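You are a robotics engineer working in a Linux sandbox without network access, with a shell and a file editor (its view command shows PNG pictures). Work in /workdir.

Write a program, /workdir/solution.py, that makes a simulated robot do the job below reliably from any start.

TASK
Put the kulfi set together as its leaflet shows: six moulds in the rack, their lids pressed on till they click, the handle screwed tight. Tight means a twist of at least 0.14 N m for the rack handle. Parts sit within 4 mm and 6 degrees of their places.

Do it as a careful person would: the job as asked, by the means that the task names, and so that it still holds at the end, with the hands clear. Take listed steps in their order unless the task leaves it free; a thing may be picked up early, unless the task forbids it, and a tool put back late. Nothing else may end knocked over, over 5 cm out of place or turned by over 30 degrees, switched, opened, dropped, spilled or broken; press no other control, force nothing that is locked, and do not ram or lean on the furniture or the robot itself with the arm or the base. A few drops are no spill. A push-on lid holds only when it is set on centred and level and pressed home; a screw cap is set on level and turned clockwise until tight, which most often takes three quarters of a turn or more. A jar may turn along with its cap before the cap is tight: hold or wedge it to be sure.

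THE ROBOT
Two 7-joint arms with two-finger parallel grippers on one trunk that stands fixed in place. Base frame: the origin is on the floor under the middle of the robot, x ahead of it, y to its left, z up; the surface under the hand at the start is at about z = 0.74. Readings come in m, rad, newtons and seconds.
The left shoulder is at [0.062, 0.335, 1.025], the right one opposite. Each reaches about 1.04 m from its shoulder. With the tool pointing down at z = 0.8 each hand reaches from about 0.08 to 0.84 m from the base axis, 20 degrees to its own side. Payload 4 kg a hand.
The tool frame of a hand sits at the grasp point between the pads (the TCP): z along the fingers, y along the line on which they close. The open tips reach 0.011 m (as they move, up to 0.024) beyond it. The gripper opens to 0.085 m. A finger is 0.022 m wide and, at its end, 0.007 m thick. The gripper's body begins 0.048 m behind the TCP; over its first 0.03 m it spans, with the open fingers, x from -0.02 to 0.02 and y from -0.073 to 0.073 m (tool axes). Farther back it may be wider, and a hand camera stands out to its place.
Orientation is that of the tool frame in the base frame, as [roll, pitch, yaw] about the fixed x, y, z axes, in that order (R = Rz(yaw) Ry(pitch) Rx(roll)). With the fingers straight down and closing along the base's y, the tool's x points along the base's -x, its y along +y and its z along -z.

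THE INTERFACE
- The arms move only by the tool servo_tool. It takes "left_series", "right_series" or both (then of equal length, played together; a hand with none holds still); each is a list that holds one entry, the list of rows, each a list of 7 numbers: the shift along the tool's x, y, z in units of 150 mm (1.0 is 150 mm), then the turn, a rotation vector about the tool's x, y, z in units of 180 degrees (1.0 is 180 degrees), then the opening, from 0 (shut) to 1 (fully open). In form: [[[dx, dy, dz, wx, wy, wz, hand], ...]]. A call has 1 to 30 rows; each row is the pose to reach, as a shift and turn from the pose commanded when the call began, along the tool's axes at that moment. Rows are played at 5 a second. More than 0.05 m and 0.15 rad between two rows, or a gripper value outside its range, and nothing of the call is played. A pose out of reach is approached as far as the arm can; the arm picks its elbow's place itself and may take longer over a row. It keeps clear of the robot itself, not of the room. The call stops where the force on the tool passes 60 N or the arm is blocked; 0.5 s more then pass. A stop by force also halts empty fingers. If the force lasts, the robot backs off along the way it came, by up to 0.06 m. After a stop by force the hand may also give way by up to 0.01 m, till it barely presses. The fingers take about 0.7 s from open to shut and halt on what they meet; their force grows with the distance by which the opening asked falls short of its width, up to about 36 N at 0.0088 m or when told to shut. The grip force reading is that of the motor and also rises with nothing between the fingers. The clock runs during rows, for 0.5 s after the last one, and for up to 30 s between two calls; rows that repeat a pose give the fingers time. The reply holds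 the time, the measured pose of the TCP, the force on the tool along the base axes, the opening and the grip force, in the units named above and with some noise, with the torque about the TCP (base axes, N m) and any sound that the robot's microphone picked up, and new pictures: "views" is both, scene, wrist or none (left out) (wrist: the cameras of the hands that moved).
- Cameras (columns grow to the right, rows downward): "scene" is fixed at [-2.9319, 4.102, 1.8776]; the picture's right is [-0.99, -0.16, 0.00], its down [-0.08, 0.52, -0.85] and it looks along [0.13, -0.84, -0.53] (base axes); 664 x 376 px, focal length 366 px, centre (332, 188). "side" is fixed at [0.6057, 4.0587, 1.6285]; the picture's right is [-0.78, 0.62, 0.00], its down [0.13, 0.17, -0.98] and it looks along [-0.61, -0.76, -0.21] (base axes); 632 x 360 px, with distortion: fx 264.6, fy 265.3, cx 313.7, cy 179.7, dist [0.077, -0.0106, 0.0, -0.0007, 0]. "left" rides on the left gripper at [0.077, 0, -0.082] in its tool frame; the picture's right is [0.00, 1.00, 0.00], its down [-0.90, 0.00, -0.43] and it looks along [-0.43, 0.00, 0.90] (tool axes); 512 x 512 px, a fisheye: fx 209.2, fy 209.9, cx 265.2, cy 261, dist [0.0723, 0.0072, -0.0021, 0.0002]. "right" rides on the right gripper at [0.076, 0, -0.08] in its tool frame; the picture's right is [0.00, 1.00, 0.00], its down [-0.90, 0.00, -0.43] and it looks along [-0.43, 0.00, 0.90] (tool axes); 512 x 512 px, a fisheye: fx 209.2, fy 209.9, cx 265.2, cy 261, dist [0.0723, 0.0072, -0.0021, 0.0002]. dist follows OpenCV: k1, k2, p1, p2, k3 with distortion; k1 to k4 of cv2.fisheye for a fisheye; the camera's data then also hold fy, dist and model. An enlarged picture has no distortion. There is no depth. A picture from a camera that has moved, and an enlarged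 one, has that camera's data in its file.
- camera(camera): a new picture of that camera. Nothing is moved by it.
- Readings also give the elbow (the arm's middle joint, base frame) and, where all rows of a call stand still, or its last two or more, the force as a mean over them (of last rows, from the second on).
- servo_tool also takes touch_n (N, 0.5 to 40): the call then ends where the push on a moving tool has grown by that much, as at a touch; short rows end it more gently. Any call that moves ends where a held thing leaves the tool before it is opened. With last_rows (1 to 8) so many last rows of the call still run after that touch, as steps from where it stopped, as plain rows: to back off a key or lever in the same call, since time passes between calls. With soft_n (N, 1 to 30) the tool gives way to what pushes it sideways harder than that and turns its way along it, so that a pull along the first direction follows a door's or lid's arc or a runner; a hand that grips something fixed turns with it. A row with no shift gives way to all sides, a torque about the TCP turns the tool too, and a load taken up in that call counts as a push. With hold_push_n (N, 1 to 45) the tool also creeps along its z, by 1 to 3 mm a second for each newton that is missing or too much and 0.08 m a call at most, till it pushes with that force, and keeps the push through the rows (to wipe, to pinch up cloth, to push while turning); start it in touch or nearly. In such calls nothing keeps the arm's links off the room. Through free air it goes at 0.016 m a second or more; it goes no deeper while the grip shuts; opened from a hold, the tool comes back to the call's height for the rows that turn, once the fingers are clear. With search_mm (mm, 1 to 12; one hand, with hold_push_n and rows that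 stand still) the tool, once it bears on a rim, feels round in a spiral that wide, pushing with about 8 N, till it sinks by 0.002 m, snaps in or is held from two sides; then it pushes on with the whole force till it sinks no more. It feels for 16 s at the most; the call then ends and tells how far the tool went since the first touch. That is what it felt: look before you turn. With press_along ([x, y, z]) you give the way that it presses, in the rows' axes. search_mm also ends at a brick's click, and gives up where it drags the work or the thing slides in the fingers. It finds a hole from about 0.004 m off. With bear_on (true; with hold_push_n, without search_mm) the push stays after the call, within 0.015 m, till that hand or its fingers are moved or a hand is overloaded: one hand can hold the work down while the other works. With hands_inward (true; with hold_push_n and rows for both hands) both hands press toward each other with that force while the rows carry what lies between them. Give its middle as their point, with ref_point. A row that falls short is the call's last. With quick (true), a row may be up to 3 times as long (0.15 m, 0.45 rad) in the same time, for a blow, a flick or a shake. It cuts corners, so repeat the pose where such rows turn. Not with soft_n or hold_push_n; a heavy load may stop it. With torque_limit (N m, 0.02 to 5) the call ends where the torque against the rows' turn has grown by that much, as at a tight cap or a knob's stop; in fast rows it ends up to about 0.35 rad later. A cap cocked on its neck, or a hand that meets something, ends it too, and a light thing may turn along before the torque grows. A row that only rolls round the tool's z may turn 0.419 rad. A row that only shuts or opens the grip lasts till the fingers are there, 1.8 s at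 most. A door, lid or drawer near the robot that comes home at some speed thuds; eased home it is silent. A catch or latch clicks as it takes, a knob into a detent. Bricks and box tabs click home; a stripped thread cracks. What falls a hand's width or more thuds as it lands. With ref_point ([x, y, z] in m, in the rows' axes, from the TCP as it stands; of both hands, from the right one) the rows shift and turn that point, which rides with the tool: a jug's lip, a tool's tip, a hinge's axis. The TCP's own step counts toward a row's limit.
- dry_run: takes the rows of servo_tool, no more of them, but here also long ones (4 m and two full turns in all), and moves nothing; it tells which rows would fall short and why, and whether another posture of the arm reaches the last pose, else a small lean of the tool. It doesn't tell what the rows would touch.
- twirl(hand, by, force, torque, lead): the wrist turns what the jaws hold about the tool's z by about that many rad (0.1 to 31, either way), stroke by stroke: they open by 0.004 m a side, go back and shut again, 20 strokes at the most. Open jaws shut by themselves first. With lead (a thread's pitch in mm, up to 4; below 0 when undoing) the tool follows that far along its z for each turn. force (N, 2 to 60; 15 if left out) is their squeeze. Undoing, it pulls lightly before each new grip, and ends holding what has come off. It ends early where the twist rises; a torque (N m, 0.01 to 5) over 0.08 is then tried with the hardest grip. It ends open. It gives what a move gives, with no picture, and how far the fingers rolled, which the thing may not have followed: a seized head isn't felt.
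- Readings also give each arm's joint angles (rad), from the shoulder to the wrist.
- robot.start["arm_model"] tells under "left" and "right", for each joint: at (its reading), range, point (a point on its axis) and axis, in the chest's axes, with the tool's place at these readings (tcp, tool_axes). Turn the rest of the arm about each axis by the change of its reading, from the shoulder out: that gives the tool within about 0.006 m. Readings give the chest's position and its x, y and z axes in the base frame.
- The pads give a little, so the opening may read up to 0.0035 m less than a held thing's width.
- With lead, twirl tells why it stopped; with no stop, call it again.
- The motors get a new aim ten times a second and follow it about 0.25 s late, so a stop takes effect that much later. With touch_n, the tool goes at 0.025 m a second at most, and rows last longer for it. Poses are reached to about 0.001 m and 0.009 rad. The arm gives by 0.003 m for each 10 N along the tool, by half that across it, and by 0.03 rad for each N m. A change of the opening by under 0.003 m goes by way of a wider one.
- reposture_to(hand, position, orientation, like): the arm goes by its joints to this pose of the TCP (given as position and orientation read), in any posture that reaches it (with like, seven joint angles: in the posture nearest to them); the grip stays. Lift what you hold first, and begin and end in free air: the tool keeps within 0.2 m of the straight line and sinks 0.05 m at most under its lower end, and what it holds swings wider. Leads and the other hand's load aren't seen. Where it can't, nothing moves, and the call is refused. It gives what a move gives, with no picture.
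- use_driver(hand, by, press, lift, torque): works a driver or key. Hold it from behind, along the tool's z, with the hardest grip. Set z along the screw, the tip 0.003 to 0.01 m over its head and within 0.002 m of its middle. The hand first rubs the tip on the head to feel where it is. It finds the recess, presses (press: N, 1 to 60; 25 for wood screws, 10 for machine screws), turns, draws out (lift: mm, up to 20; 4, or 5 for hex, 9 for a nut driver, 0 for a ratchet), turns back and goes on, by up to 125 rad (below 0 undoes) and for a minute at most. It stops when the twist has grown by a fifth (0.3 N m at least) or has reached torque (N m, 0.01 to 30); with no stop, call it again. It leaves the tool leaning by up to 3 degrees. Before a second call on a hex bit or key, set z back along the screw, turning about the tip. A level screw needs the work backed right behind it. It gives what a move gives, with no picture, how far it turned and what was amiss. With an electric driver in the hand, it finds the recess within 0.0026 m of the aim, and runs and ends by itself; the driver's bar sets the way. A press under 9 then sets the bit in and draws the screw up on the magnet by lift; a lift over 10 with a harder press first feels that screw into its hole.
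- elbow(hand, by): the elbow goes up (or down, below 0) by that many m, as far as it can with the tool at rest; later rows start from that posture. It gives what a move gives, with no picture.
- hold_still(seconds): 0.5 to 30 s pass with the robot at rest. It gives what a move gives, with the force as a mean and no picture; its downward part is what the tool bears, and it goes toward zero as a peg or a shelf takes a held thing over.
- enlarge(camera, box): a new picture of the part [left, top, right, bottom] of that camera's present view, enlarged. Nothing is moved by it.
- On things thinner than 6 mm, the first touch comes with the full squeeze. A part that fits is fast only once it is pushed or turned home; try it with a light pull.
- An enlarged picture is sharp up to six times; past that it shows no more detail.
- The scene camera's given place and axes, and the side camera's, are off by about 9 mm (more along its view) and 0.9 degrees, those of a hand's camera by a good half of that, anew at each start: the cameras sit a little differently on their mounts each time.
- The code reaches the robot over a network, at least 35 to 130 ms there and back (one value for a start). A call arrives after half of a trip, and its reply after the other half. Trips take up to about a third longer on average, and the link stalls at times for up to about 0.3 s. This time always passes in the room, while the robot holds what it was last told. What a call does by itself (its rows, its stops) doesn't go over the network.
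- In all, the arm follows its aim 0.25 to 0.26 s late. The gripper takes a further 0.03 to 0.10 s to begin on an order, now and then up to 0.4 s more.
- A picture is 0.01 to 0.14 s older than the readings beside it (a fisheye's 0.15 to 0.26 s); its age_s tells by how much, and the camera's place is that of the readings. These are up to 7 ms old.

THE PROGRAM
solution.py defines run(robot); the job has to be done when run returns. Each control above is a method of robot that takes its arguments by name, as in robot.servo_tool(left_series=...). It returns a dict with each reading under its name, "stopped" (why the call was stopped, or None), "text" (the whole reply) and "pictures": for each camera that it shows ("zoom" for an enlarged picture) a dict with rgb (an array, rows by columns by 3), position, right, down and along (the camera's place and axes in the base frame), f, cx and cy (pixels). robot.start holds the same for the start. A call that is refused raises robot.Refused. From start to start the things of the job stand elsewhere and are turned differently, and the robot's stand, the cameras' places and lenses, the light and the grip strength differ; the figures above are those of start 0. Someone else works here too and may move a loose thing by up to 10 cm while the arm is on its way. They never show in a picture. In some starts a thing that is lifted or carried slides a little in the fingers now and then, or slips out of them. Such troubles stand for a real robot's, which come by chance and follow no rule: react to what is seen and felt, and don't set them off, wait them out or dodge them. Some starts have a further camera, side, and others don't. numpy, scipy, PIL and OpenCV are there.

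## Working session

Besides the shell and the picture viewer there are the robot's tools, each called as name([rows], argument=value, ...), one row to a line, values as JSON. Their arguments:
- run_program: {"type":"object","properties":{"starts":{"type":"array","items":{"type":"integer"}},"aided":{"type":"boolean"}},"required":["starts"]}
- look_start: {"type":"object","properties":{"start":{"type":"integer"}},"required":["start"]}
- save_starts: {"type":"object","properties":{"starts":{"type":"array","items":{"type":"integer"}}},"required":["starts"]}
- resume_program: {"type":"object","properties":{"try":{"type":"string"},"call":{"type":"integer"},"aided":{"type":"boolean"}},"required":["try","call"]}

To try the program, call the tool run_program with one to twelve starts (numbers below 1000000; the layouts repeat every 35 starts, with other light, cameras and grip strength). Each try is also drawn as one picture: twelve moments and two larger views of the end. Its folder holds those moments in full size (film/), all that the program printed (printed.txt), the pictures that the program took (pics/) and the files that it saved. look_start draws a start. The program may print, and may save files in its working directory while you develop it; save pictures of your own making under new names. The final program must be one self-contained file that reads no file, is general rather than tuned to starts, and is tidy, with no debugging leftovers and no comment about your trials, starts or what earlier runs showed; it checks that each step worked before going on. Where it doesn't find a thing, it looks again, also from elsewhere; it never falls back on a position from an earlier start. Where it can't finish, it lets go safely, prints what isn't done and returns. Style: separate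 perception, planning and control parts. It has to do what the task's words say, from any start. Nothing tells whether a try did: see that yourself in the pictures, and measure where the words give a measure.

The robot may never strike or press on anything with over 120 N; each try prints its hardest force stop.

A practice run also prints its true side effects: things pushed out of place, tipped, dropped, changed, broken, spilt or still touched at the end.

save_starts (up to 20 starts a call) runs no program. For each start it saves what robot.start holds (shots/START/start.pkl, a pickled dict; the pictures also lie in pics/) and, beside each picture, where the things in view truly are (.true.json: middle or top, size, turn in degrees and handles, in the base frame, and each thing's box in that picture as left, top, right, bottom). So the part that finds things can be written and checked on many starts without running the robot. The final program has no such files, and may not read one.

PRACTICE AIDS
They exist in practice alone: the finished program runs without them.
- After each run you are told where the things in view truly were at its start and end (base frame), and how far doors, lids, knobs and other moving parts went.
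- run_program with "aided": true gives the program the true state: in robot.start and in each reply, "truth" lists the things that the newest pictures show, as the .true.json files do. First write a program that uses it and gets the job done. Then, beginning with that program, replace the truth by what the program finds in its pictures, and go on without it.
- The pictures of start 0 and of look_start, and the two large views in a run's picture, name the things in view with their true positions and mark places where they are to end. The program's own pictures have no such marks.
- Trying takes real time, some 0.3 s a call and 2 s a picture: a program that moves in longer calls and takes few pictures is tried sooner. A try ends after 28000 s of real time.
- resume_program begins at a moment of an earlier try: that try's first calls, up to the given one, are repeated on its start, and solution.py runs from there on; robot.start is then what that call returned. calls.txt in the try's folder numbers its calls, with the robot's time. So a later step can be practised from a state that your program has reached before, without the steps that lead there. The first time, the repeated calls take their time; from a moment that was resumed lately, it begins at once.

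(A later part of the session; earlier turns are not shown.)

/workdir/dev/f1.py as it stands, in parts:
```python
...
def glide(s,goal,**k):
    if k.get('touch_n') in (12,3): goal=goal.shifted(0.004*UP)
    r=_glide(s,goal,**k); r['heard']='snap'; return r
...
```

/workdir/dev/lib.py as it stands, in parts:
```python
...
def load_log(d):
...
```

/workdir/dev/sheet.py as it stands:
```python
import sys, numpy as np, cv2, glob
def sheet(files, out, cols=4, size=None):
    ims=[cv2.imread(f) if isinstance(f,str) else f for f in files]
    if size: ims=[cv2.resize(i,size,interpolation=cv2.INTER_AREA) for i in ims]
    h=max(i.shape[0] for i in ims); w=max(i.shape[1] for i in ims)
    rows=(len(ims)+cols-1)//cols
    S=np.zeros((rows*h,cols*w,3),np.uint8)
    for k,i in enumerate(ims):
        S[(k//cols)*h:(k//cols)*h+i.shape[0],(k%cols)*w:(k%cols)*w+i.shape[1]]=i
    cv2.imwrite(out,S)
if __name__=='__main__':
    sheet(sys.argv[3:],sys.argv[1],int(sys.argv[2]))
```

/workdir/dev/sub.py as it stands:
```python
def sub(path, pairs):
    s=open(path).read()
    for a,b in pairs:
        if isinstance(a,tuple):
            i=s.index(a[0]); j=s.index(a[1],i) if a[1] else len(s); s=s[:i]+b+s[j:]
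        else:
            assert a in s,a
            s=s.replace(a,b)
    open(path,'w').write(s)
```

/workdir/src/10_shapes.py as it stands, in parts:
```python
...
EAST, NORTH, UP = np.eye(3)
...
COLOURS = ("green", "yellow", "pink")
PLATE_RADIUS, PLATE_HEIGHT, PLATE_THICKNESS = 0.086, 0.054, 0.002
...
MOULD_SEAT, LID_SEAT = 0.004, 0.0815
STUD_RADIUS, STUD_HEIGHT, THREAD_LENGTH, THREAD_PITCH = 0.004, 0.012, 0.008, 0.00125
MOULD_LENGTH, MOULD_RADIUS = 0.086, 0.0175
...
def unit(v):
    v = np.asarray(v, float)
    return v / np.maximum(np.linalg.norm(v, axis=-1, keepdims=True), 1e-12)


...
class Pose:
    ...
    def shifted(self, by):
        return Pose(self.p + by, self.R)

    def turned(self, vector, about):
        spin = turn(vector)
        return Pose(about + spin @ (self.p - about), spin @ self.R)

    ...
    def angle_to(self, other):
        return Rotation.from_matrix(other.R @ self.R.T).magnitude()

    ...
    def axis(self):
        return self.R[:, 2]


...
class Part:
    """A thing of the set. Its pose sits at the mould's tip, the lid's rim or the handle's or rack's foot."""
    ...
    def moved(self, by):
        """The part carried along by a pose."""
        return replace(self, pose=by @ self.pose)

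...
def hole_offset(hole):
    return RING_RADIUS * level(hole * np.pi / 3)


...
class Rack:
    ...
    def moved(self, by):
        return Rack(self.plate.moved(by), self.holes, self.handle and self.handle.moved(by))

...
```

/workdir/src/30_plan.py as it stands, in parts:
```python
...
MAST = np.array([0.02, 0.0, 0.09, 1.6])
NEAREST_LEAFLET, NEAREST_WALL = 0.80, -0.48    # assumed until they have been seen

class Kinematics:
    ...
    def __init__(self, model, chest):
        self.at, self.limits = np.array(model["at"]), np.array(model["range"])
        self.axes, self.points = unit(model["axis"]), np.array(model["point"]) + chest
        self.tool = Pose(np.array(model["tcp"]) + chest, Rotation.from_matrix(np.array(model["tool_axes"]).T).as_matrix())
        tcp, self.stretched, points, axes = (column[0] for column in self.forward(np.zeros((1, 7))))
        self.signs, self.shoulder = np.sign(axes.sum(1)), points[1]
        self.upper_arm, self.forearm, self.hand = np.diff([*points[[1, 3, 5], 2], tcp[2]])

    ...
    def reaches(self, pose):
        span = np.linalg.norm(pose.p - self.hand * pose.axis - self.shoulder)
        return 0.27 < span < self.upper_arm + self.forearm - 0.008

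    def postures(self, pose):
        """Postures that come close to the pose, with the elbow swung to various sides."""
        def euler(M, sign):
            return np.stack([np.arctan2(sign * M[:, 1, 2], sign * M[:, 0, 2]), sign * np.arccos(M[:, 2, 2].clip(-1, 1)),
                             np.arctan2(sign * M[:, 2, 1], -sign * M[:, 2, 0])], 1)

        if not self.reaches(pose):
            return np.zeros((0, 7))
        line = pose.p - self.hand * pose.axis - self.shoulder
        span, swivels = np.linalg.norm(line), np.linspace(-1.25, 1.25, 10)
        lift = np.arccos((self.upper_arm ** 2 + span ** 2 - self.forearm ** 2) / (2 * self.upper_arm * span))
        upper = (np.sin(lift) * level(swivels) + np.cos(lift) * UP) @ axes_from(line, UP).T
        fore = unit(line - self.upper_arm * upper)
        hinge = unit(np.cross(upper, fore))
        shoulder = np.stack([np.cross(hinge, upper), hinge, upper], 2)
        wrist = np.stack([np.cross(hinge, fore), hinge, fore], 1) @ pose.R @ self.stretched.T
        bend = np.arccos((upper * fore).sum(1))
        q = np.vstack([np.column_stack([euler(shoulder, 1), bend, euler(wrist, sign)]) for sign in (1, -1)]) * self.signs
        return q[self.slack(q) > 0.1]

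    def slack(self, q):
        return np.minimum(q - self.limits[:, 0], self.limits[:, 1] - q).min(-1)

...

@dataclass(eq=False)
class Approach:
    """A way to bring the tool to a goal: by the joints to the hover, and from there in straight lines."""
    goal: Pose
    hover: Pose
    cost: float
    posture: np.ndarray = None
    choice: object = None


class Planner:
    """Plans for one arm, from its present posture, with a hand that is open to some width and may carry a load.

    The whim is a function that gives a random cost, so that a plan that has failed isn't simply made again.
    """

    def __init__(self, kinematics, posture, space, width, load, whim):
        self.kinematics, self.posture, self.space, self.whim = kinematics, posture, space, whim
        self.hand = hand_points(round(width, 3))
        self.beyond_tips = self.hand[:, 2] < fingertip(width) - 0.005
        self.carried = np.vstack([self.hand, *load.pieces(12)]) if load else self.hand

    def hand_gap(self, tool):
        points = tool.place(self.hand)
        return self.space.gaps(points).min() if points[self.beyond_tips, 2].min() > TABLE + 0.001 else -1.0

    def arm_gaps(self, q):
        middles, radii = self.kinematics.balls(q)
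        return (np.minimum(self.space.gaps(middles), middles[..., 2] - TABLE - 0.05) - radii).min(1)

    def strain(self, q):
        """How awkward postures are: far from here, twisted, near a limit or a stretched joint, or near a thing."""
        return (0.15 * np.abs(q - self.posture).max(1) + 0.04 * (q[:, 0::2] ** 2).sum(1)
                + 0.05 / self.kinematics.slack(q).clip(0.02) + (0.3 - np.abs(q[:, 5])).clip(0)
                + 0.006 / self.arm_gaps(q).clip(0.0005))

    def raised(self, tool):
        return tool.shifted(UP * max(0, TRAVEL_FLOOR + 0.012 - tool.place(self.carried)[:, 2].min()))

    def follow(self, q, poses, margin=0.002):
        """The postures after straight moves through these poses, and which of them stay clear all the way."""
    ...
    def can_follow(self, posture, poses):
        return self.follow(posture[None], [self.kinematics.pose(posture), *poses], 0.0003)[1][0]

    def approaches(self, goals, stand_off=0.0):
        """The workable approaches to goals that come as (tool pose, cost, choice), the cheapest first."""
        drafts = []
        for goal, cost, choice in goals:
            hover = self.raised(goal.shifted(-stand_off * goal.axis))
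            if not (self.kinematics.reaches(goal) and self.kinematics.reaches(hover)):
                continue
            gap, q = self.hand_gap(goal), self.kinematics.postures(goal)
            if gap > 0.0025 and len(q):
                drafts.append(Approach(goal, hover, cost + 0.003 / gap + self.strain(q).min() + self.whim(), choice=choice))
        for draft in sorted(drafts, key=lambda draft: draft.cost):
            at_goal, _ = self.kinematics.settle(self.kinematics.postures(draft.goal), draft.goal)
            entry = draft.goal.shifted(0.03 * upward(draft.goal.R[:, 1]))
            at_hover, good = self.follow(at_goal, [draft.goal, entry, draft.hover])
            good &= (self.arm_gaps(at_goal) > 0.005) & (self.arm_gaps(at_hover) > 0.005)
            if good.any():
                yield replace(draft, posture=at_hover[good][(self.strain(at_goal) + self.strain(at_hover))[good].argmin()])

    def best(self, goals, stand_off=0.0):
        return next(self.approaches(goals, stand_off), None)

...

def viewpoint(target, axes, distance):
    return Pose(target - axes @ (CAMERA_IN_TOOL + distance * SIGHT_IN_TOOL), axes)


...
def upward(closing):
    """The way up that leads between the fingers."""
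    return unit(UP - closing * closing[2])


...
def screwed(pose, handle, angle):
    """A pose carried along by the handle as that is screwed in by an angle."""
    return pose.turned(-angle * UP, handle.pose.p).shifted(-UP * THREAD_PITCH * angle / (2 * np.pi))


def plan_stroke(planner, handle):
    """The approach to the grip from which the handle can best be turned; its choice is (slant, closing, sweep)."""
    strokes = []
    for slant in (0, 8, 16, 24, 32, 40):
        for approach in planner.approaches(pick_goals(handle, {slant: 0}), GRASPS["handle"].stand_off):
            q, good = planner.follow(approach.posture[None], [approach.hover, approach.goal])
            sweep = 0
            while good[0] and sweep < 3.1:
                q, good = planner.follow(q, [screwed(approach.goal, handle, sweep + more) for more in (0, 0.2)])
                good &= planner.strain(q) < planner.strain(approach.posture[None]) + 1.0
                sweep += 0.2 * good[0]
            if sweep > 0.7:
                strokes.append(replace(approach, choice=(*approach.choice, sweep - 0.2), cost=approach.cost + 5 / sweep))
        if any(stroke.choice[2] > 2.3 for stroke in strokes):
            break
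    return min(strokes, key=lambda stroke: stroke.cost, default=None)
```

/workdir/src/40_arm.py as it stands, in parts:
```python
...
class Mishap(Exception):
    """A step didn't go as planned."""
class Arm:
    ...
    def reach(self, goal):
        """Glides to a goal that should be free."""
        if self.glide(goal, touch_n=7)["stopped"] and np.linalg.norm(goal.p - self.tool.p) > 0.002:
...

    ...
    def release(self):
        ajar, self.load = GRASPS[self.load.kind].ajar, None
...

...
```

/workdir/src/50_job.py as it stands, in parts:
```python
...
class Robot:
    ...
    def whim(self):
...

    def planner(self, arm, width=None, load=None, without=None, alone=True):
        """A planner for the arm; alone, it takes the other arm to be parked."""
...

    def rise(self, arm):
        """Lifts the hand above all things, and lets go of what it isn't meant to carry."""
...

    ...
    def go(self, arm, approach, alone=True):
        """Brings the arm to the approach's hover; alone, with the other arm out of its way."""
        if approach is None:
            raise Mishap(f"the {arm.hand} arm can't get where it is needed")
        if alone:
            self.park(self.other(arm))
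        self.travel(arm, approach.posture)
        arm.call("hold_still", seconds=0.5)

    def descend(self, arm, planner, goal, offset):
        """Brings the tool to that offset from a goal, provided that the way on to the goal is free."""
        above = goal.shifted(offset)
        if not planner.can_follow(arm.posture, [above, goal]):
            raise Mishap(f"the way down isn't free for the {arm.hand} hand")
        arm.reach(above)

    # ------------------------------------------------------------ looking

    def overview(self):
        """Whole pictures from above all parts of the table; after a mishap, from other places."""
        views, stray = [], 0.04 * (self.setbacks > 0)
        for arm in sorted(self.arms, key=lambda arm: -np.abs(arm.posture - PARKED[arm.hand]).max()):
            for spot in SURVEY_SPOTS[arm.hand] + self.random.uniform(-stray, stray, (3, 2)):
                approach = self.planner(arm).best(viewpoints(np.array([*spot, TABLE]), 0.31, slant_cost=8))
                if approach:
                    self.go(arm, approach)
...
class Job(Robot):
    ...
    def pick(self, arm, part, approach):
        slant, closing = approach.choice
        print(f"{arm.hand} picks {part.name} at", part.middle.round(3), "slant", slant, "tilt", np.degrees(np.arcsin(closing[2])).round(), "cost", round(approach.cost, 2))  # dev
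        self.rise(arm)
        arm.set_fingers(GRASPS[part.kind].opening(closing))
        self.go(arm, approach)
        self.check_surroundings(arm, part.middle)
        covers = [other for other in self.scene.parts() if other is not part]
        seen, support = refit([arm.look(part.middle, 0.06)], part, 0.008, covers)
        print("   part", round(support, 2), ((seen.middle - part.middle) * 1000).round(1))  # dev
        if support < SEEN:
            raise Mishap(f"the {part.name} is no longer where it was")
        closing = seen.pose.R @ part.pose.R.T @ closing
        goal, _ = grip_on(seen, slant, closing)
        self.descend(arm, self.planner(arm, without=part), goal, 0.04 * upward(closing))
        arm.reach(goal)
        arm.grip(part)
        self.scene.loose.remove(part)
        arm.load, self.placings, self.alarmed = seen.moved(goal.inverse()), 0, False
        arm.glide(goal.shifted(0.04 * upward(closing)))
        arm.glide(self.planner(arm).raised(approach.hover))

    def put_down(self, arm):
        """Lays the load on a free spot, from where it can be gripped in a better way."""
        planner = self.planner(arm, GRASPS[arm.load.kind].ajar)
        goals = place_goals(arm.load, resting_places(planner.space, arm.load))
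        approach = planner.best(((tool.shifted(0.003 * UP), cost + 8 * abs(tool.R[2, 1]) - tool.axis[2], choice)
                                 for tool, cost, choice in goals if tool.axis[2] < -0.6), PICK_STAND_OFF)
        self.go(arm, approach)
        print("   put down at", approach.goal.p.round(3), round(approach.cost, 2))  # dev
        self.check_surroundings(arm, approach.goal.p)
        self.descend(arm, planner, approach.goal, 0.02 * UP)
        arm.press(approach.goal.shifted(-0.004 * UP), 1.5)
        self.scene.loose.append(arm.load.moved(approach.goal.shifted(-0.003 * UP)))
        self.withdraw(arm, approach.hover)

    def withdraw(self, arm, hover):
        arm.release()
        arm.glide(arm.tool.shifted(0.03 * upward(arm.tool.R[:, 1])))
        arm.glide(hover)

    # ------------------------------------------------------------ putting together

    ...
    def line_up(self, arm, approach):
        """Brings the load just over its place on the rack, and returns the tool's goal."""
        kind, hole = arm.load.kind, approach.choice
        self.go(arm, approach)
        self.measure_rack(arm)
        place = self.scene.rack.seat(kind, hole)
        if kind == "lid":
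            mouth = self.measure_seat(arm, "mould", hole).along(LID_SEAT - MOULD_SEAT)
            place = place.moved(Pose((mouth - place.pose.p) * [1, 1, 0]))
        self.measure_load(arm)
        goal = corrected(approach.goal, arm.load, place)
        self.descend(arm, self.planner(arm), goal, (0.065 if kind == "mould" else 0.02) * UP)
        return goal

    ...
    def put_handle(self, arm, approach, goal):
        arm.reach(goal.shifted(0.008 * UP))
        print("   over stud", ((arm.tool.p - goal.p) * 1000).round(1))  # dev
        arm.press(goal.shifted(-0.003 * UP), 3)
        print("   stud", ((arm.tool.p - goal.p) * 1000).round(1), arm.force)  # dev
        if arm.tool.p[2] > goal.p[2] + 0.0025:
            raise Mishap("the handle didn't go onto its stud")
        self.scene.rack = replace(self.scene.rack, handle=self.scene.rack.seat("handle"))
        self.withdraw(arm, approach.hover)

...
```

View /workdir/runs/015_start10/film.png

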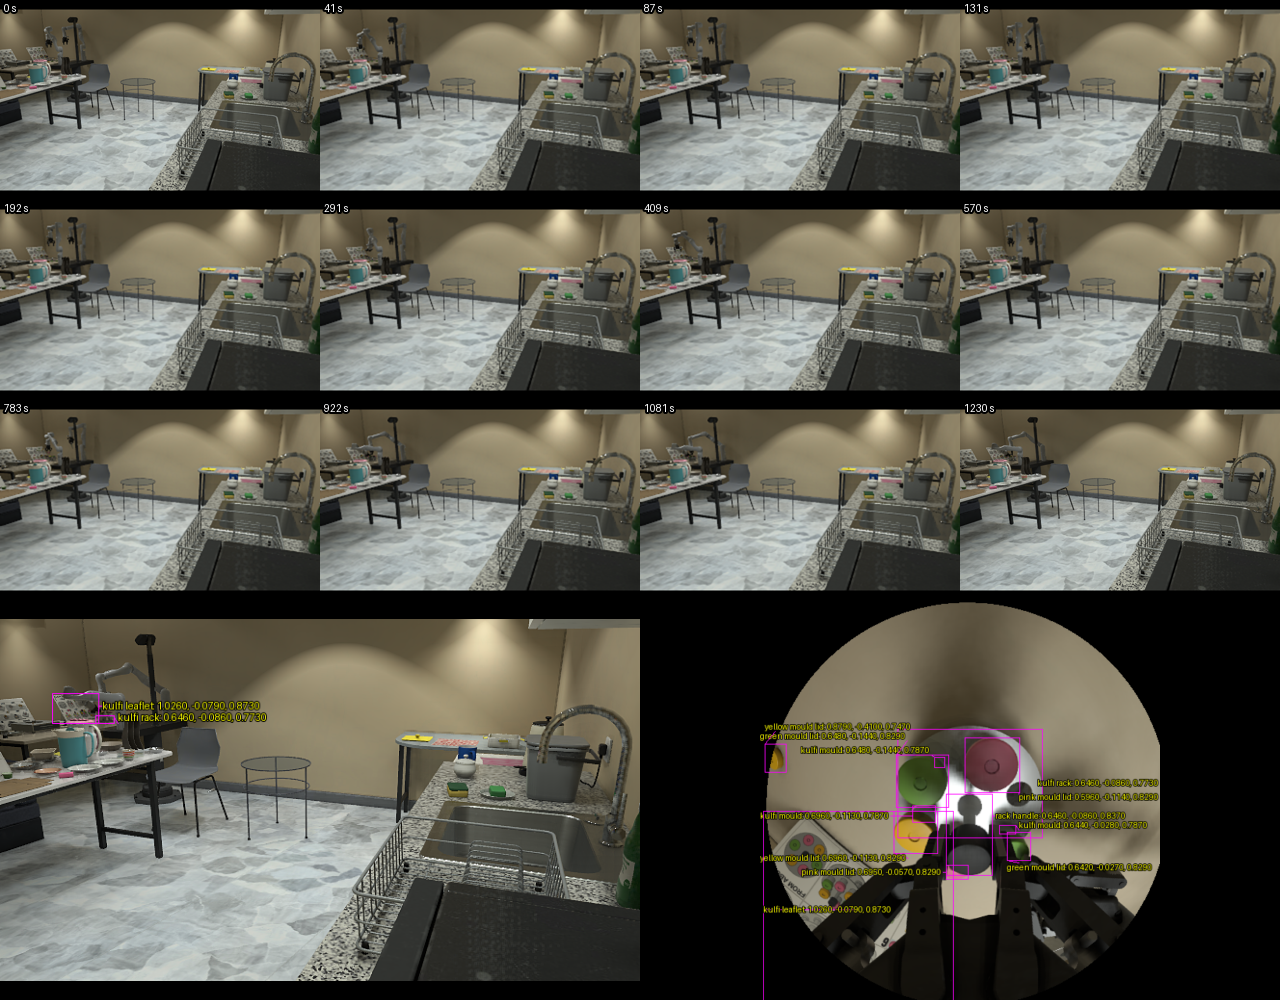

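```bash
cd /workdir; head -3 runs/015_start10/calls.txt; wc -l runs/015_start10/calls.txt; cat > dev/d1.py <<'EOF'
import numpy as np
A=[l.split() for l in open('/workdir/runs/014_start10/calls.txt')]; B=[l.split() for l in open('/workdir/runs/015_start10/calls.txt')]
A=[a for a in A if a[0].isdigit()]; B=[a for a in B if a[0].isdigit()]
for i in range(1,min(len(B),539)):
    da=float(A[i][1])-float(A[i-1][1]); db=float(B[i][1])-float(B[i-1][1])
    if abs(da-db)>0.45 and (db>da or A[i][3] in('servo_tool','reposture_to')): print(A[i],B[i],round(da,1),round(db,1))
EOF
python dev/d1.py | head -60
```

```text
1 9.9 s reposture_to
2 14.8 s reposture_to
3 15.8 s hold_still
635 runs/015_start10/calls.txt
['22', '52.7', 's', 'reposture_to'] ['22', '53.3', 's', 'reposture_to'] 2.9 3.6
['35', '85.3', 's', 'reposture_to'] ['35', '86.7', 's', 'reposture_to'] 8.3 9.0
['305', '667.1', 's', 'servo_tool'] ['305', '668.9', 's', 'servo_tool'] 1.3 1.9
['328', '700.7', 's', 'servo_tool'] ['328', '703.1', 's', 'servo_tool'] 1.3 1.9
['363', '752.1', 's', 'servo_tool'] ['363', '754.7', 's', 'servo_tool'] 1.5 2.3
['375', '773.7', 's', 'servo_tool'] ['375', '776.5', 's', 'servo_tool'] 1.4 1.9
['477', '965.0', 's', 'servo_tool'] ['477', '967.8', 's', 'servo_tool'] 1.1 1.6
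['480', '977.3', 's', 'servo_tool'] ['480', '981.5', 's', 'servo_tool'] 5.4 7.0
['487', '994.5', 's', 'servo_tool'] ['487', '999.5', 's', 'servo_tool'] 5.8 6.6
['501', '1028.0', 's', 'servo_tool'] ['501', '1035.2', 's', 'servo_tool'] 5.4 7.4
['529', '1100.6', 's', 'servo_tool'] ['529', '1107.6', 's', 'servo_tool'] 9.1 8.4
```

```bash
cd /workdir/dev; cat > d2.py <<'EOF'
from lib import *
L=load_log('014_start10')
k=0
for n,a,r in L:
    if n in('spy','start') or isinstance(r,str): continue
    k+=1
    if 222<=k<=262 or 330<=k<=368:
        h=a.get('hand') or a.get('camera') or ('left' if 'left_series' in a else 'right')
        if n in ('servo_tool','reposture_to'): print(k,round(r['t'],1),n[:5],h,np.round(r[h+'_position'],3),np.round(r[h+'_joint angles'],2),round(r[h+'_grip_width'],3),r['stopped'],r.get('heard'))
EOF
python d2.py; sed -n 66,72p ../runs/014_start10/printed.txt;  sed -n 97,104p ../runs/014_start10/printed.txt
```

```text
222 505.0 servo left [ 0.632 -0.017  0.828] [-0.09  1.05 -0.47  1.81  1.04 -0.59 -0.01] 0.043 None None
223 506.1 servo left [ 0.63  -0.016  0.858] [-0.11  0.99 -0.51  1.82  1.07 -0.55 -0.07] 0.043 None None
224 507.7 servo left [ 0.629 -0.016  0.946] [-0.2   0.84 -0.65  1.8   1.34 -0.42 -0.44] 0.043 None None
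226 511.4 servo right [ 0.334 -0.329  1.076] [ 0.03 -0.15  0.03  1.9   0.    1.3   0.  ] 0.044 None None
227 514.6 repos left [0.612 0.205 0.991] [ 0.06  0.34 -0.31  1.85  0.66  0.44 -0.21] 0.043 None None
228 517.9 repos left [0.322 0.247 1.077] [ 0.28 -0.15 -0.02  1.9  -0.    1.3   0.  ] 0.043 None None
229 522.0 repos right [ 0.755 -0.347  0.89 ] [-0.11  1.1   0.12  0.54 -0.37  1.5  -0.79] 0.044 None None
233 527.9 servo right [ 0.75  -0.329  0.811] [-0.08  1.14  0.11  0.73 -0.37  1.3  -0.74] 0.044 None None
234 530.3 servo right [ 0.76  -0.328  0.77 ] [-0.09  1.22  0.1   0.67 -0.38  1.27 -0.74] 0.044 None None
235 531.6 servo right [ 0.76  -0.328  0.771] [-0.09  1.22  0.11  0.67 -0.38  1.27 -0.74] 0.034 None None
236 532.8 servo right [ 0.75 -0.33  0.81] [-0.08  1.14  0.11  0.72 -0.37  1.29 -0.74] 0.034 None None
237 534.4 servo right [ 0.755 -0.35   0.893] [-0.12  1.11  0.11  0.53 -0.36  1.52 -0.79] 0.034 None None
239 539.5 repos right [ 0.913 -0.111  1.121] [ 0.24  0.77  0.06  1.07 -0.84  0.19  0.05] 0.034 None None
240 544.8 repos right [ 0.593 -0.117  0.944] [ 0.78  0.78 -0.16  1.95 -1.42 -1.27  0.45] 0.034 None None
244 549.3 servo right [ 0.59  -0.117  0.891] [ 0.81  0.9  -0.14  1.96 -1.37 -1.29  0.31] 0.034 None None
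245 552.5 servo right [ 0.589 -0.115  0.829] [ 0.81  1.06 -0.13  1.91 -1.33 -1.32  0.2 ] 0.034 None None
246 553.7 servo right [ 0.589 -0.115  0.828] [ 0.81  1.06 -0.13  1.91 -1.33 -1.31  0.2 ] 0.043 None None
247 554.8 servo right [ 0.591 -0.117  0.859] [ 0.8   0.98 -0.13  1.93 -1.35 -1.3   0.25] 0.043 None None
248 556.4 servo right [ 0.59  -0.116  0.944] [ 0.8   0.78 -0.15  1.95 -1.43 -1.26  0.44] 0.043 None None
250 559.4 servo left [0.322 0.247 1.076] [ 0.28 -0.15 -0.02  1.9  -0.    1.3   0.  ] 0.044 None None
251 563.9 repos right [ 0.608 -0.047  1.037] [ 0.42  0.31 -0.05  1.92 -0.79  0.02  0.29] 0.043 None None
252 568.4 repos right [ 0.335 -0.329  1.076] [ 0.02 -0.15  0.02  1.9   0.    1.3  -0.01] 0.043 None None
253 573.0 repos left [0.783 0.135 0.893] [ 0.24  1.    0.19  0.78 -0.42  1.12 -1.31] 0.044 None None
257 578.7 servo left [0.788 0.114 0.813] [ 0.26  1.11  0.18  0.82 -0.44  0.97 -1.31] 0.044 None None
258 581.2 servo left [0.801 0.116 0.772] [ 0.25  1.19  0.17  0.76 -0.44  0.95 -1.29] 0.044 None None
259 582.3 servo left [0.801 0.116 0.773] [ 0.25  1.19  0.17  0.76 -0.44  0.95 -1.29] 0.035 None None
260 583.5 servo left [0.789 0.118 0.811] [ 0.26  1.11  0.17  0.83 -0.44  0.96 -1.29] 0.035 None None
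261 585.0 servo left [0.783 0.135 0.896] [ 0.24  1.    0.18  0.78 -0.41  1.12 -1.32] 0.035 None None
330 703.4 servo right [0.533 0.146 0.886] [ 0.75  1.03 -0.14  0.69  0.12  1.42 -0.31] 0.043 None None
332 707.0 repos right [ 0.703 -0.104  0.926] [ 0.23  1.08 -0.44  0.51  0.36  1.58  0.56] 0.043 None None
337 712.3 servo right [ 0.705 -0.101  0.865] [ 0.21  1.1  -0.43  0.66  0.36  1.41  0.54] 0.043 None None
338 713.4 servo right [ 0.702 -0.102  0.86 ] [ 0.21  1.11 -0.43  0.67  0.36  1.4   0.54] 0.043 None None
339 715.9 servo right [ 0.702 -0.103  0.847] [ 0.2   1.11 -0.42  0.71  0.36  1.35  0.53] 0.043 None snap
340 717.9 servo right [ 0.702 -0.103  0.847] [ 0.2   1.11 -0.42  0.72  0.36  1.35  0.53] 0.051 None None
341 719.0 servo right [ 0.703 -0.103  0.87 ] [ 0.21  1.09 -0.42  0.67  0.36  1.41  0.54] 0.051 None None
342 720.4 servo right [ 0.704 -0.102  0.927] [ 0.24  1.08 -0.42  0.49  0.34  1.59  0.57] 0.051 None None
344 723.1 servo right [ 0.704 -0.102  0.927] [ 0.24  1.08 -0.42  0.49  0.34  1.59  0.57] 0.062 None None
345 725.6 repos right [ 0.861 -0.412  0.883] [-0.09  1.15  0.13  0.49 -0.18  1.16  0.16] 0.062 None None
349 731.0 servo right [ 0.885 -0.41   0.805] [-0.1   1.35  0.13  0.28 -0.18  1.17  0.14] 0.062 None None
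350 733.3 servo right [ 0.89  -0.412  0.768] [-0.1   1.43  0.13  0.23 -0.18  1.15  0.14] 0.062 None None
351 734.7 servo right [ 0.89  -0.413  0.767] [-0.1   1.43  0.13  0.23 -0.18  1.15  0.14] 0.043 None None
352 735.8 servo right [ 0.888 -0.409  0.807] [-0.1   1.38  0.13  0.21 -0.18  1.21  0.13] 0.042 None None
353 737.4 servo right [ 0.86  -0.413  0.889] [-0.1   1.15  0.12  0.48 -0.16  1.17  0.16] 0.042 None None
355 741.3 repos right [ 0.572 -0.086  0.924] [ 0.21  0.53 -0.25  1.66  0.01  0.63  0.32] 0.042 None None
360 747.0 servo right [ 0.591 -0.066  0.867] [ 0.25  0.66 -0.22  1.64  0.04  0.52  0.3 ] 0.042 None None
361 748.0 servo right [ 0.592 -0.068  0.86 ] [ 0.24  0.67 -0.24  1.65  0.03  0.49  0.31] 0.042 None None
362 750.6 servo right [ 0.593 -0.067  0.849] [ 0.24  0.69 -0.23  1.67  0.04  0.45  0.31] 0.042 None snap
363 752.1 servo right [ 0.592 -0.068  0.849] [ 0.24  0.68 -0.23  1.67  0.04  0.45  0.31] 0.052 None None
364 753.3 servo right [ 0.594 -0.067  0.876] [ 0.23  0.65 -0.24  1.63  0.03  0.52  0.31] 0.052 None None
365 754.7 servo right [ 0.57  -0.085  0.922] [ 0.22  0.53 -0.24  1.66  0.02  0.62  0.31] 0.052 None None
367 759.0 servo left [0.322 0.248 1.077] [ 0.33 -0.15  0.03  1.9   0.    1.3  -0.  ] 0.063 None None
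368 761.8 repos right [ 0.334 -0.329  1.077] [-0.02 -0.16 -0.01  1.9  -0.    1.3   0.  ] 0.052 None None
left picks mould at [0.799 0.078 0.752] slant 72 tilt -17.0 cost 3.13
   part 0.65 [-0.5 -0.1  0. ]
   load [0.87] [-1.6  0.6  0.1] [-0.1 -0.6 -0.3]
   rack 0.57 [ 0.2 -0.2  0. ] 0.6
   load [0.83 0.83] [-1.2 -0.   1.1] [0.1 0.1 0.2]
   in False [-0.8 -2.2  2.7] [ 0.   0.7 -0.1]
   seat mould 1 0.74 [-0.  -1.2 -0.1]
right picks yellow lid at [ 0.892 -0.411  0.747] slant 20 tilt 0.0 cost 2.38
   part 0.91 [0.9 0.3 0. ]
   load [0.94] [-4.  -0.1 -0.9] [ 0.6 -0.   0.2]
   rack 0.54 [-0.4  0.3  0. ] 0.6
   seat mould 1 0.94 [-0.   0.1 -0.1]
   load [0.92] [ 0.6 -0.4  0. ] [ 0.4 -0.3  0.2]
   press True [0.4 0.2 0.5] [-1.  -0.9  7.7]
   seat lid 1 0.94 [ 0.5 -0.1 -0.1]
```

View /workdir/runs/014_start10/film.png

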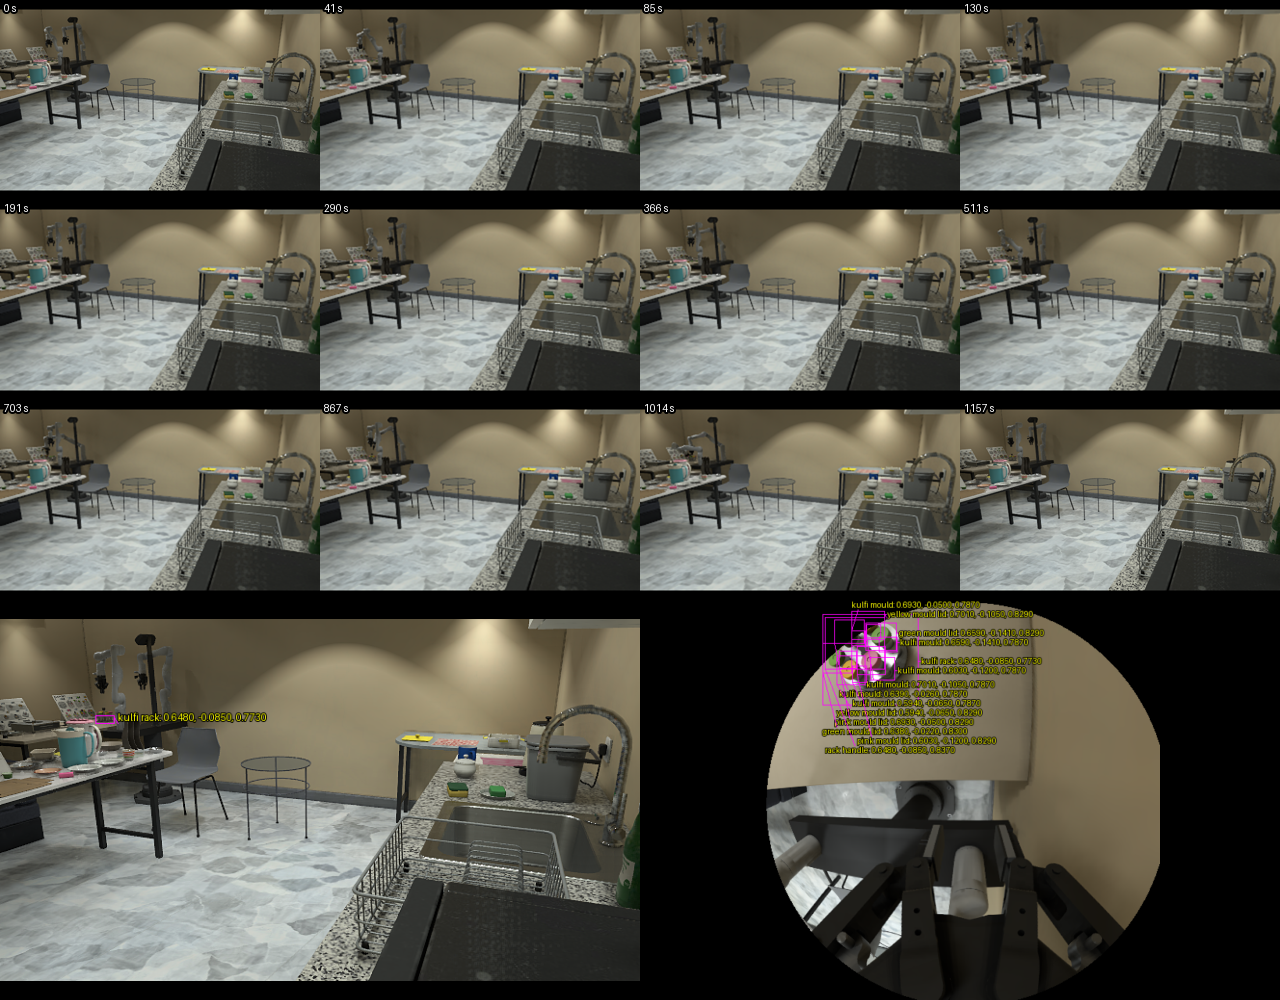

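```bash
cd /workdir; cp -r src src_014; cat > dev/ed.py <<'EOF'
from sub import sub
sub('/workdir/src/10_shapes.py',[
(('@dataclass(eq=False)\nclass Rack:','@dataclass(eq=False)\nclass Scene:'),'''@dataclass(eq=False)
class Rack:
    """The rack and what its holes hold: nothing, an open "mould" or one with its "lid". Hole 0 is for green."""
    plate: Part
    holes: tuple = ("",) * 6
    turned: float = None    # the angle by which the handle has been screwed in, once it is on the stud

    def seat(self, kind, hole=None):
        """That part in its place on the rack; the handle as it stands on the stud before it is turned."""
        height = {"mould": MOULD_SEAT, "lid": LID_SEAT, "handle": PLATE_HEIGHT + THREAD_LENGTH}[kind]
        offset = height * UP + (0 if hole is None else hole_offset(hole))
        return Part(kind, self.plate.pose @ Pose(offset), COLOURS[hole % 3] if kind == "lid" else "")

    def filled(self, hole, content):
        return replace(self, holes=(*self.holes[:hole], content, *self.holes[hole + 1:]))

    @cached_property
    def handle(self):
        if self.turned is None:
            return None
        return self.seat("handle").moved(Pose(-UP * THREAD_LENGTH * min(1, self.turned / THREAD_ANGLE)))

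    def parts(self):
        moulds = [self.seat("mould", hole) for hole, content in enumerate(self.holes) if content]
        lids = [self.seat("lid", hole) for hole, content in enumerate(self.holes) if content == "lid"]
        return [self.plate, *moulds, *lids] + [self.handle] * (self.handle is not None)


'''),
('STUD_RADIUS, STUD_HEIGHT, THREAD_LENGTH, THREAD_PITCH = 0.004, 0.012, 0.008, 0.00125','STUD_RADIUS, STUD_HEIGHT, THREAD_LENGTH, THREAD_ANGLE = 0.004, 0.012, 0.008, 6.4 * 2 * np.pi'),
])
sub('/workdir/src/30_plan.py',[
('-UP * THREAD_PITCH * angle / (2 * np.pi))','-UP * THREAD_LENGTH * angle / THREAD_ANGLE)'),
])
EOF
cd dev; python ed.py; python - <<'EOF'
import pickle,numpy as np
np.set_printoptions(precision=2,suppress=True)
for s in (0,1,5,13):
    st=pickle.load(open(f'/workdir/shots/{s}/start.pkl','rb'))
    print(np.array(st['arm_model']['right']['range']).T, st['right_joint angles'],st['left_joint angles'])
EOF
```

```text
[[-3.05 -2.2  -3.05  0.03 -3.05 -2.04 -3.05]
 [ 3.05  2.2   3.05  2.53  3.05  2.04  3.05]] [0.501, 0.384, 0.977, 1.529, -0.321, 1.398, -2.644] [0.33, 0.429, -0.38, 1.389, 0.159, 1.353, 2.429]
[[-3.05 -2.2  -3.05  0.03 -3.05 -2.04 -3.05]
 [ 3.05  2.2   3.05  2.53  3.05  2.04  3.05]] [0.459, 0.71, 1.168, 1.349, -0.646, 1.487, -2.48] [0.443, 0.389, -0.461, 1.567, 0.18, 1.227, 2.206]
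[[-3.05 -2.2  -3.05  0.03 -3.05 -2.04 -3.05]
 [ 3.05  2.2   3.05  2.53  3.05  2.04  3.05]] [0.195, 0.272, 0.656, 1.777, -0.18, 1.154, -2.625] [0.325, 0.616, -0.398, 0.894, 0.227, 1.667, 2.51]
[[-3.05 -2.2  -3.05  0.03 -3.05 -2.04 -3.05]
 [ 3.05  2.2   3.05  2.53  3.05  2.04  3.05]] [0.466, 0.702, 1.183, 1.381, -0.644, 1.475, -2.456] [0.305, 0.403, -0.382, 1.377, 0.15, 1.389, 2.454]
```

```bash
cd /workdir; cat > dev/ed.py <<'EOF'
from sub import sub
sub('/workdir/src/30_plan.py',[
('''        self.axes, self.points = unit(model["axis"])''','''        self.limits[5, 0] = LEAST_WRIST_BEND
        self.limits[3, 1] = min(self.limits[3, 1], MOST_ELBOW_BEND)
        self.axes, self.points = unit(model["axis"])'''),
('NEAREST_LEAFLET, NEAREST_WALL =','LEAST_WRIST_BEND, MOST_ELBOW_BEND = 0.15, 2.48    # beyond these the robot may swing its elbow out\nNEAREST_LEAFLET, NEAREST_WALL ='),
(('        def euler(M, sign):','        if not self.reaches(pose):'),'''        def euler(M):
            return np.stack([np.arctan2(M[:, 1, 2], M[:, 0, 2]), np.arccos(M[:, 2, 2].clip(-1, 1)),
                             np.arctan2(M[:, 2, 1], -M[:, 2, 0])], 1)

'''),
('np.linspace(-1.25, 1.25, 10)','np.linspace(-1.4, 1.4, 15)'),
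('q = np.vstack([np.column_stack([euler(shoulder, 1), bend, euler(wrist, sign)]) for sign in (1, -1)]) * self.signs','q = np.column_stack([euler(shoulder), bend, euler(wrist)]) * self.signs'),
('''                + 0.05 / self.kinematics.slack(q).clip(0.02) + (0.3 - np.abs(q[:, 5])).clip(0)
                + 0.006 / self.arm_gaps(q).clip(0.0005))''','''                + 0.05 / self.kinematics.slack(q).clip(0.02) + 0.006 / self.arm_gaps(q).clip(0.0005))'''),
('far from here, twisted, near a limit or a stretched joint, or near a thing','far from here, twisted, near a limit or near a thing'),
('hover = self.raised(goal.shifted(-stand_off * goal.axis))','hover = self.raised(peering(goal.shifted(-stand_off * goal.axis)))'),
('[draft.goal, entry, draft.hover])','[draft.goal, entry, self.raised(entry), draft.hover])'),
('''def viewpoint(target, axes, distance):''','''def peering(tool):
    """The tool's pose, tipped down if need be till the camera sees past the fingers what lies under them."""
    excess = max(0, np.arccos(np.clip(-tool.axis[2], -1, 1)) - PEERING_LEAN)
    return tool.turned(excess * unit(np.cross(UP, tool.axis)), tool.p)


def viewpoint(target, axes, distance):'''),
('MAST = ','PEERING_LEAN = np.radians(48)\nMAST = '),
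])
sub('/workdir/src/50_job.py',[
('''        above = goal.shifted(offset)
        if not planner.can_follow(arm.posture, [above, goal]):
            raise Mishap(f"the way down isn't free for the {arm.hand} hand")
        arm.reach(above)
''','''        above = goal.shifted(offset)
        if not planner.can_follow(arm.posture, [planner.raised(above), above, goal]):
            raise Mishap(f"the way down isn't free for the {arm.hand} hand")
        arm.glide(planner.raised(above))
        arm.reach(above)
'''),
('''        arm.glide(goal.shifted(0.04 * upward(closing)))
        arm.glide(self.planner(arm).raised(approach.hover))
''','''        self.ascend(arm, self.planner(arm).raised(approach.hover))
'''),
('''    def withdraw(self, arm, hover):
        arm.release()
        arm.glide(arm.tool.shifted(0.03 * upward(arm.tool.R[:, 1])))
        arm.glide(hover)

''',''),
('''        self.withdraw(arm, approach.hover)
''','''        arm.release()
        self.ascend(arm, approach.hover)
'''),
('''    # ------------------------------------------------------------ looking
''','''    def ascend(self, arm, hover):
        """Takes the tool up, first the way that leads between the fingers, and back to the hover."""
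        arm.glide(arm.tool.shifted(0.035 * upward(arm.tool.R[:, 1])))
        self.rise(arm)
        arm.glide(hover)

    # ------------------------------------------------------------ looking
'''),
])
EOF
cd dev; python ed.py; sed -i 's/Arm.twist_about=.*/Job.screw=lambda s: setattr(s,"twist",1)/' f1.py; sed -i 's/self.scene.rack = replace(self.scene.rack, handle=self.scene.rack.seat("handle"))/self.scene.rack = replace(self.scene.rack, turned=0.0)/' ../src/50_job.py
(timeout 550 python f1.py 0 1 2 3 4 5 6 7 8 9 > o_a.txt 2>&1 &  timeout 550 python f1.py 10 11 12 13 14 15 16 17 18 19 > o_b.txt 2>&1; wait); grep -h "==\|MISHAP\|put down\|sim\|short\|Error" o_a.txt o_b.txt
```

```text
== start 0 [ 0.646 -0.131  0.74 ] {}
   put down at [ 0.356 -0.02   0.772] 6.75
sim 439 s, calls 257, cpu 80
== start 1 [ 0.574 -0.186  0.74 ] {}
   put down at [ 0.369 -0.1    0.772] 6.43
   put down at [ 0.34  -0.179  0.774] 6.89
sim 457 s, calls 269, cpu 91
== start 2 [ 0.534 -0.128  0.74 ] {}
sim 399 s, calls 238, cpu 60
== start 3 [ 0.618 -0.113  0.74 ] {}
   !! short right [0.004] -0.30073613432227453
   !! short right [0.014] 0.031889607292630684
   !! short right [0.0089] -1.2471065956229743
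   !! short right [0.] -1.1397865900961148
   !! short right [0.] -1.0224457106356124
   !! short right [0.] -0.890955066734577
   !! short right [0.] -0.7374354241044576
   !! short right 
== start 10 [ 0.719 -0.122  0.74 ] {}
   !! short right [0.0042] -0.4782340414843843
   !! short right [0.0137] -0.14168548999921537
   !! short right [0.0022] -0.5289244567526739
   !! short right [0.] -0.5281996140214673
sim 372 s, calls 233, cpu 67
== start 11 [ 0.577 -0.138  0.74 ] {}
sim 411 s, calls 236, cpu 80
== start 12 [ 0.621 -0.242  0.74 ] {}
   put down at [ 0.498 -0.061  0.772] 6.33
sim 405 s, calls 249, cpu 60
== start 13 [ 0.618 -0.213  0.74 ] {}
   put down at [0.351 0.04  0.772] 6.53
sim 414 s, calls 250, cpu 65
== start 14 [ 0.652 -0.109  0.74 ] {}
```

```bash
cd /workdir; cat > dev/ed.py <<'EOF'
from sub import sub
sub('/workdir/src/30_plan.py',[
('''    """A way to bring the tool to a goal: by the joints to the hover, and from there in straight lines."""
    goal: Pose
    hover: Pose
''','''    """A way to bring the tool to a goal: by the joints to the lookout, and on in straight lines by way of the hover."""
    goal: Pose
    hover: Pose
    lookout: Pose
'''),
('hover = self.raised(peering(goal.shifted(-stand_off * goal.axis)))','hover = self.raised(goal.shifted(-stand_off * goal.axis))'),
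('''                drafts.append(Approach(goal, hover, cost + 0.003 / gap + self.strain(q).min() + self.whim(), choice=choice))''',
'''                cost += 0.003 / gap + self.strain(q).min() + self.whim()
                drafts.append(Approach(goal, hover, self.raised(peering(hover)), cost, choice=choice))'''),
(('            at_hover, good = self.follow(','    def best('),'''            outside, good = self.follow(at_goal, [draft.goal, entry, draft.hover, draft.lookout])
            good &= (self.arm_gaps(at_goal) > 0.005) & (self.arm_gaps(outside) > 0.005)
            if good.any():
                yield replace(draft, posture=outside[good][(self.strain(at_goal) + self.strain(outside))[good].argmin()])

'''),
('[approach.hover, approach.goal])\n            sweep','[approach.lookout, approach.hover, approach.goal])\n            sweep'),
])
sub('/workdir/src/50_job.py',[
(('    def descend(self','    # ------------------------------------------------------------ looking'),'''    def descend(self, arm, planner, approach, offset):
        """Brings the tool to that offset from the approach's goal, provided that the way on to the goal is free."""
        above = approach.goal.shifted(offset)
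        if not planner.can_follow(arm.posture, [approach.hover, above, approach.goal]):
            raise Mishap(f"the way down isn't free for the {arm.hand} hand")
        if arm.tool.angle_to(approach.hover) > 0.1:
            arm.glide(approach.hover)
        arm.reach(above)

    def ascend(self, arm, approach):
        """Takes the tool up, first the way that leads between the fingers, and back to the approach's lookout."""
        arm.glide(arm.tool.shifted(0.035 * upward(arm.tool.R[:, 1])))
        arm.glide(approach.hover)
        if arm.tool.angle_to(approach.lookout) > 0.1:
            arm.glide(approach.lookout)

'''),
("the approach's hover; alone","the approach's lookout; alone"),
('self.descend(arm, self.planner(arm, without=part), goal, 0.04 * upward(closing))','self.descend(arm, self.planner(arm, without=part), replace(approach, goal=goal), 0.035 * upward(closing))'),
('        self.ascend(arm, self.planner(arm).raised(approach.hover))\n','        self.ascend(arm, approach)\n'),
('self.ascend(arm, approach.hover)','self.ascend(arm, approach)'),
('self.descend(arm, planner, approach.goal, 0.02 * UP)','self.descend(arm, planner, approach, 0.02 * UP)'),
('self.descend(arm, self.planner(arm), goal, (0.065','self.descend(arm, self.planner(arm), replace(approach, goal=goal), (0.065'),
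])
EOF
cd dev; python ed.py; (python f1.py 0 1 2 3 4 5 6 7 8 9 > o_a.txt 2>&1 &  python f1.py 10 11 12 13 14 15 16 17 18 19 > o_b.txt 2>&1; wait) ; grep -h "==\|MISHAP\|put down\|sim\|short\|Error" o_a.txt o_b.txt
```

```text
Still running in the background as job /tmp/bash_jobs.1000/885459dadb7f (pid 4247).
```

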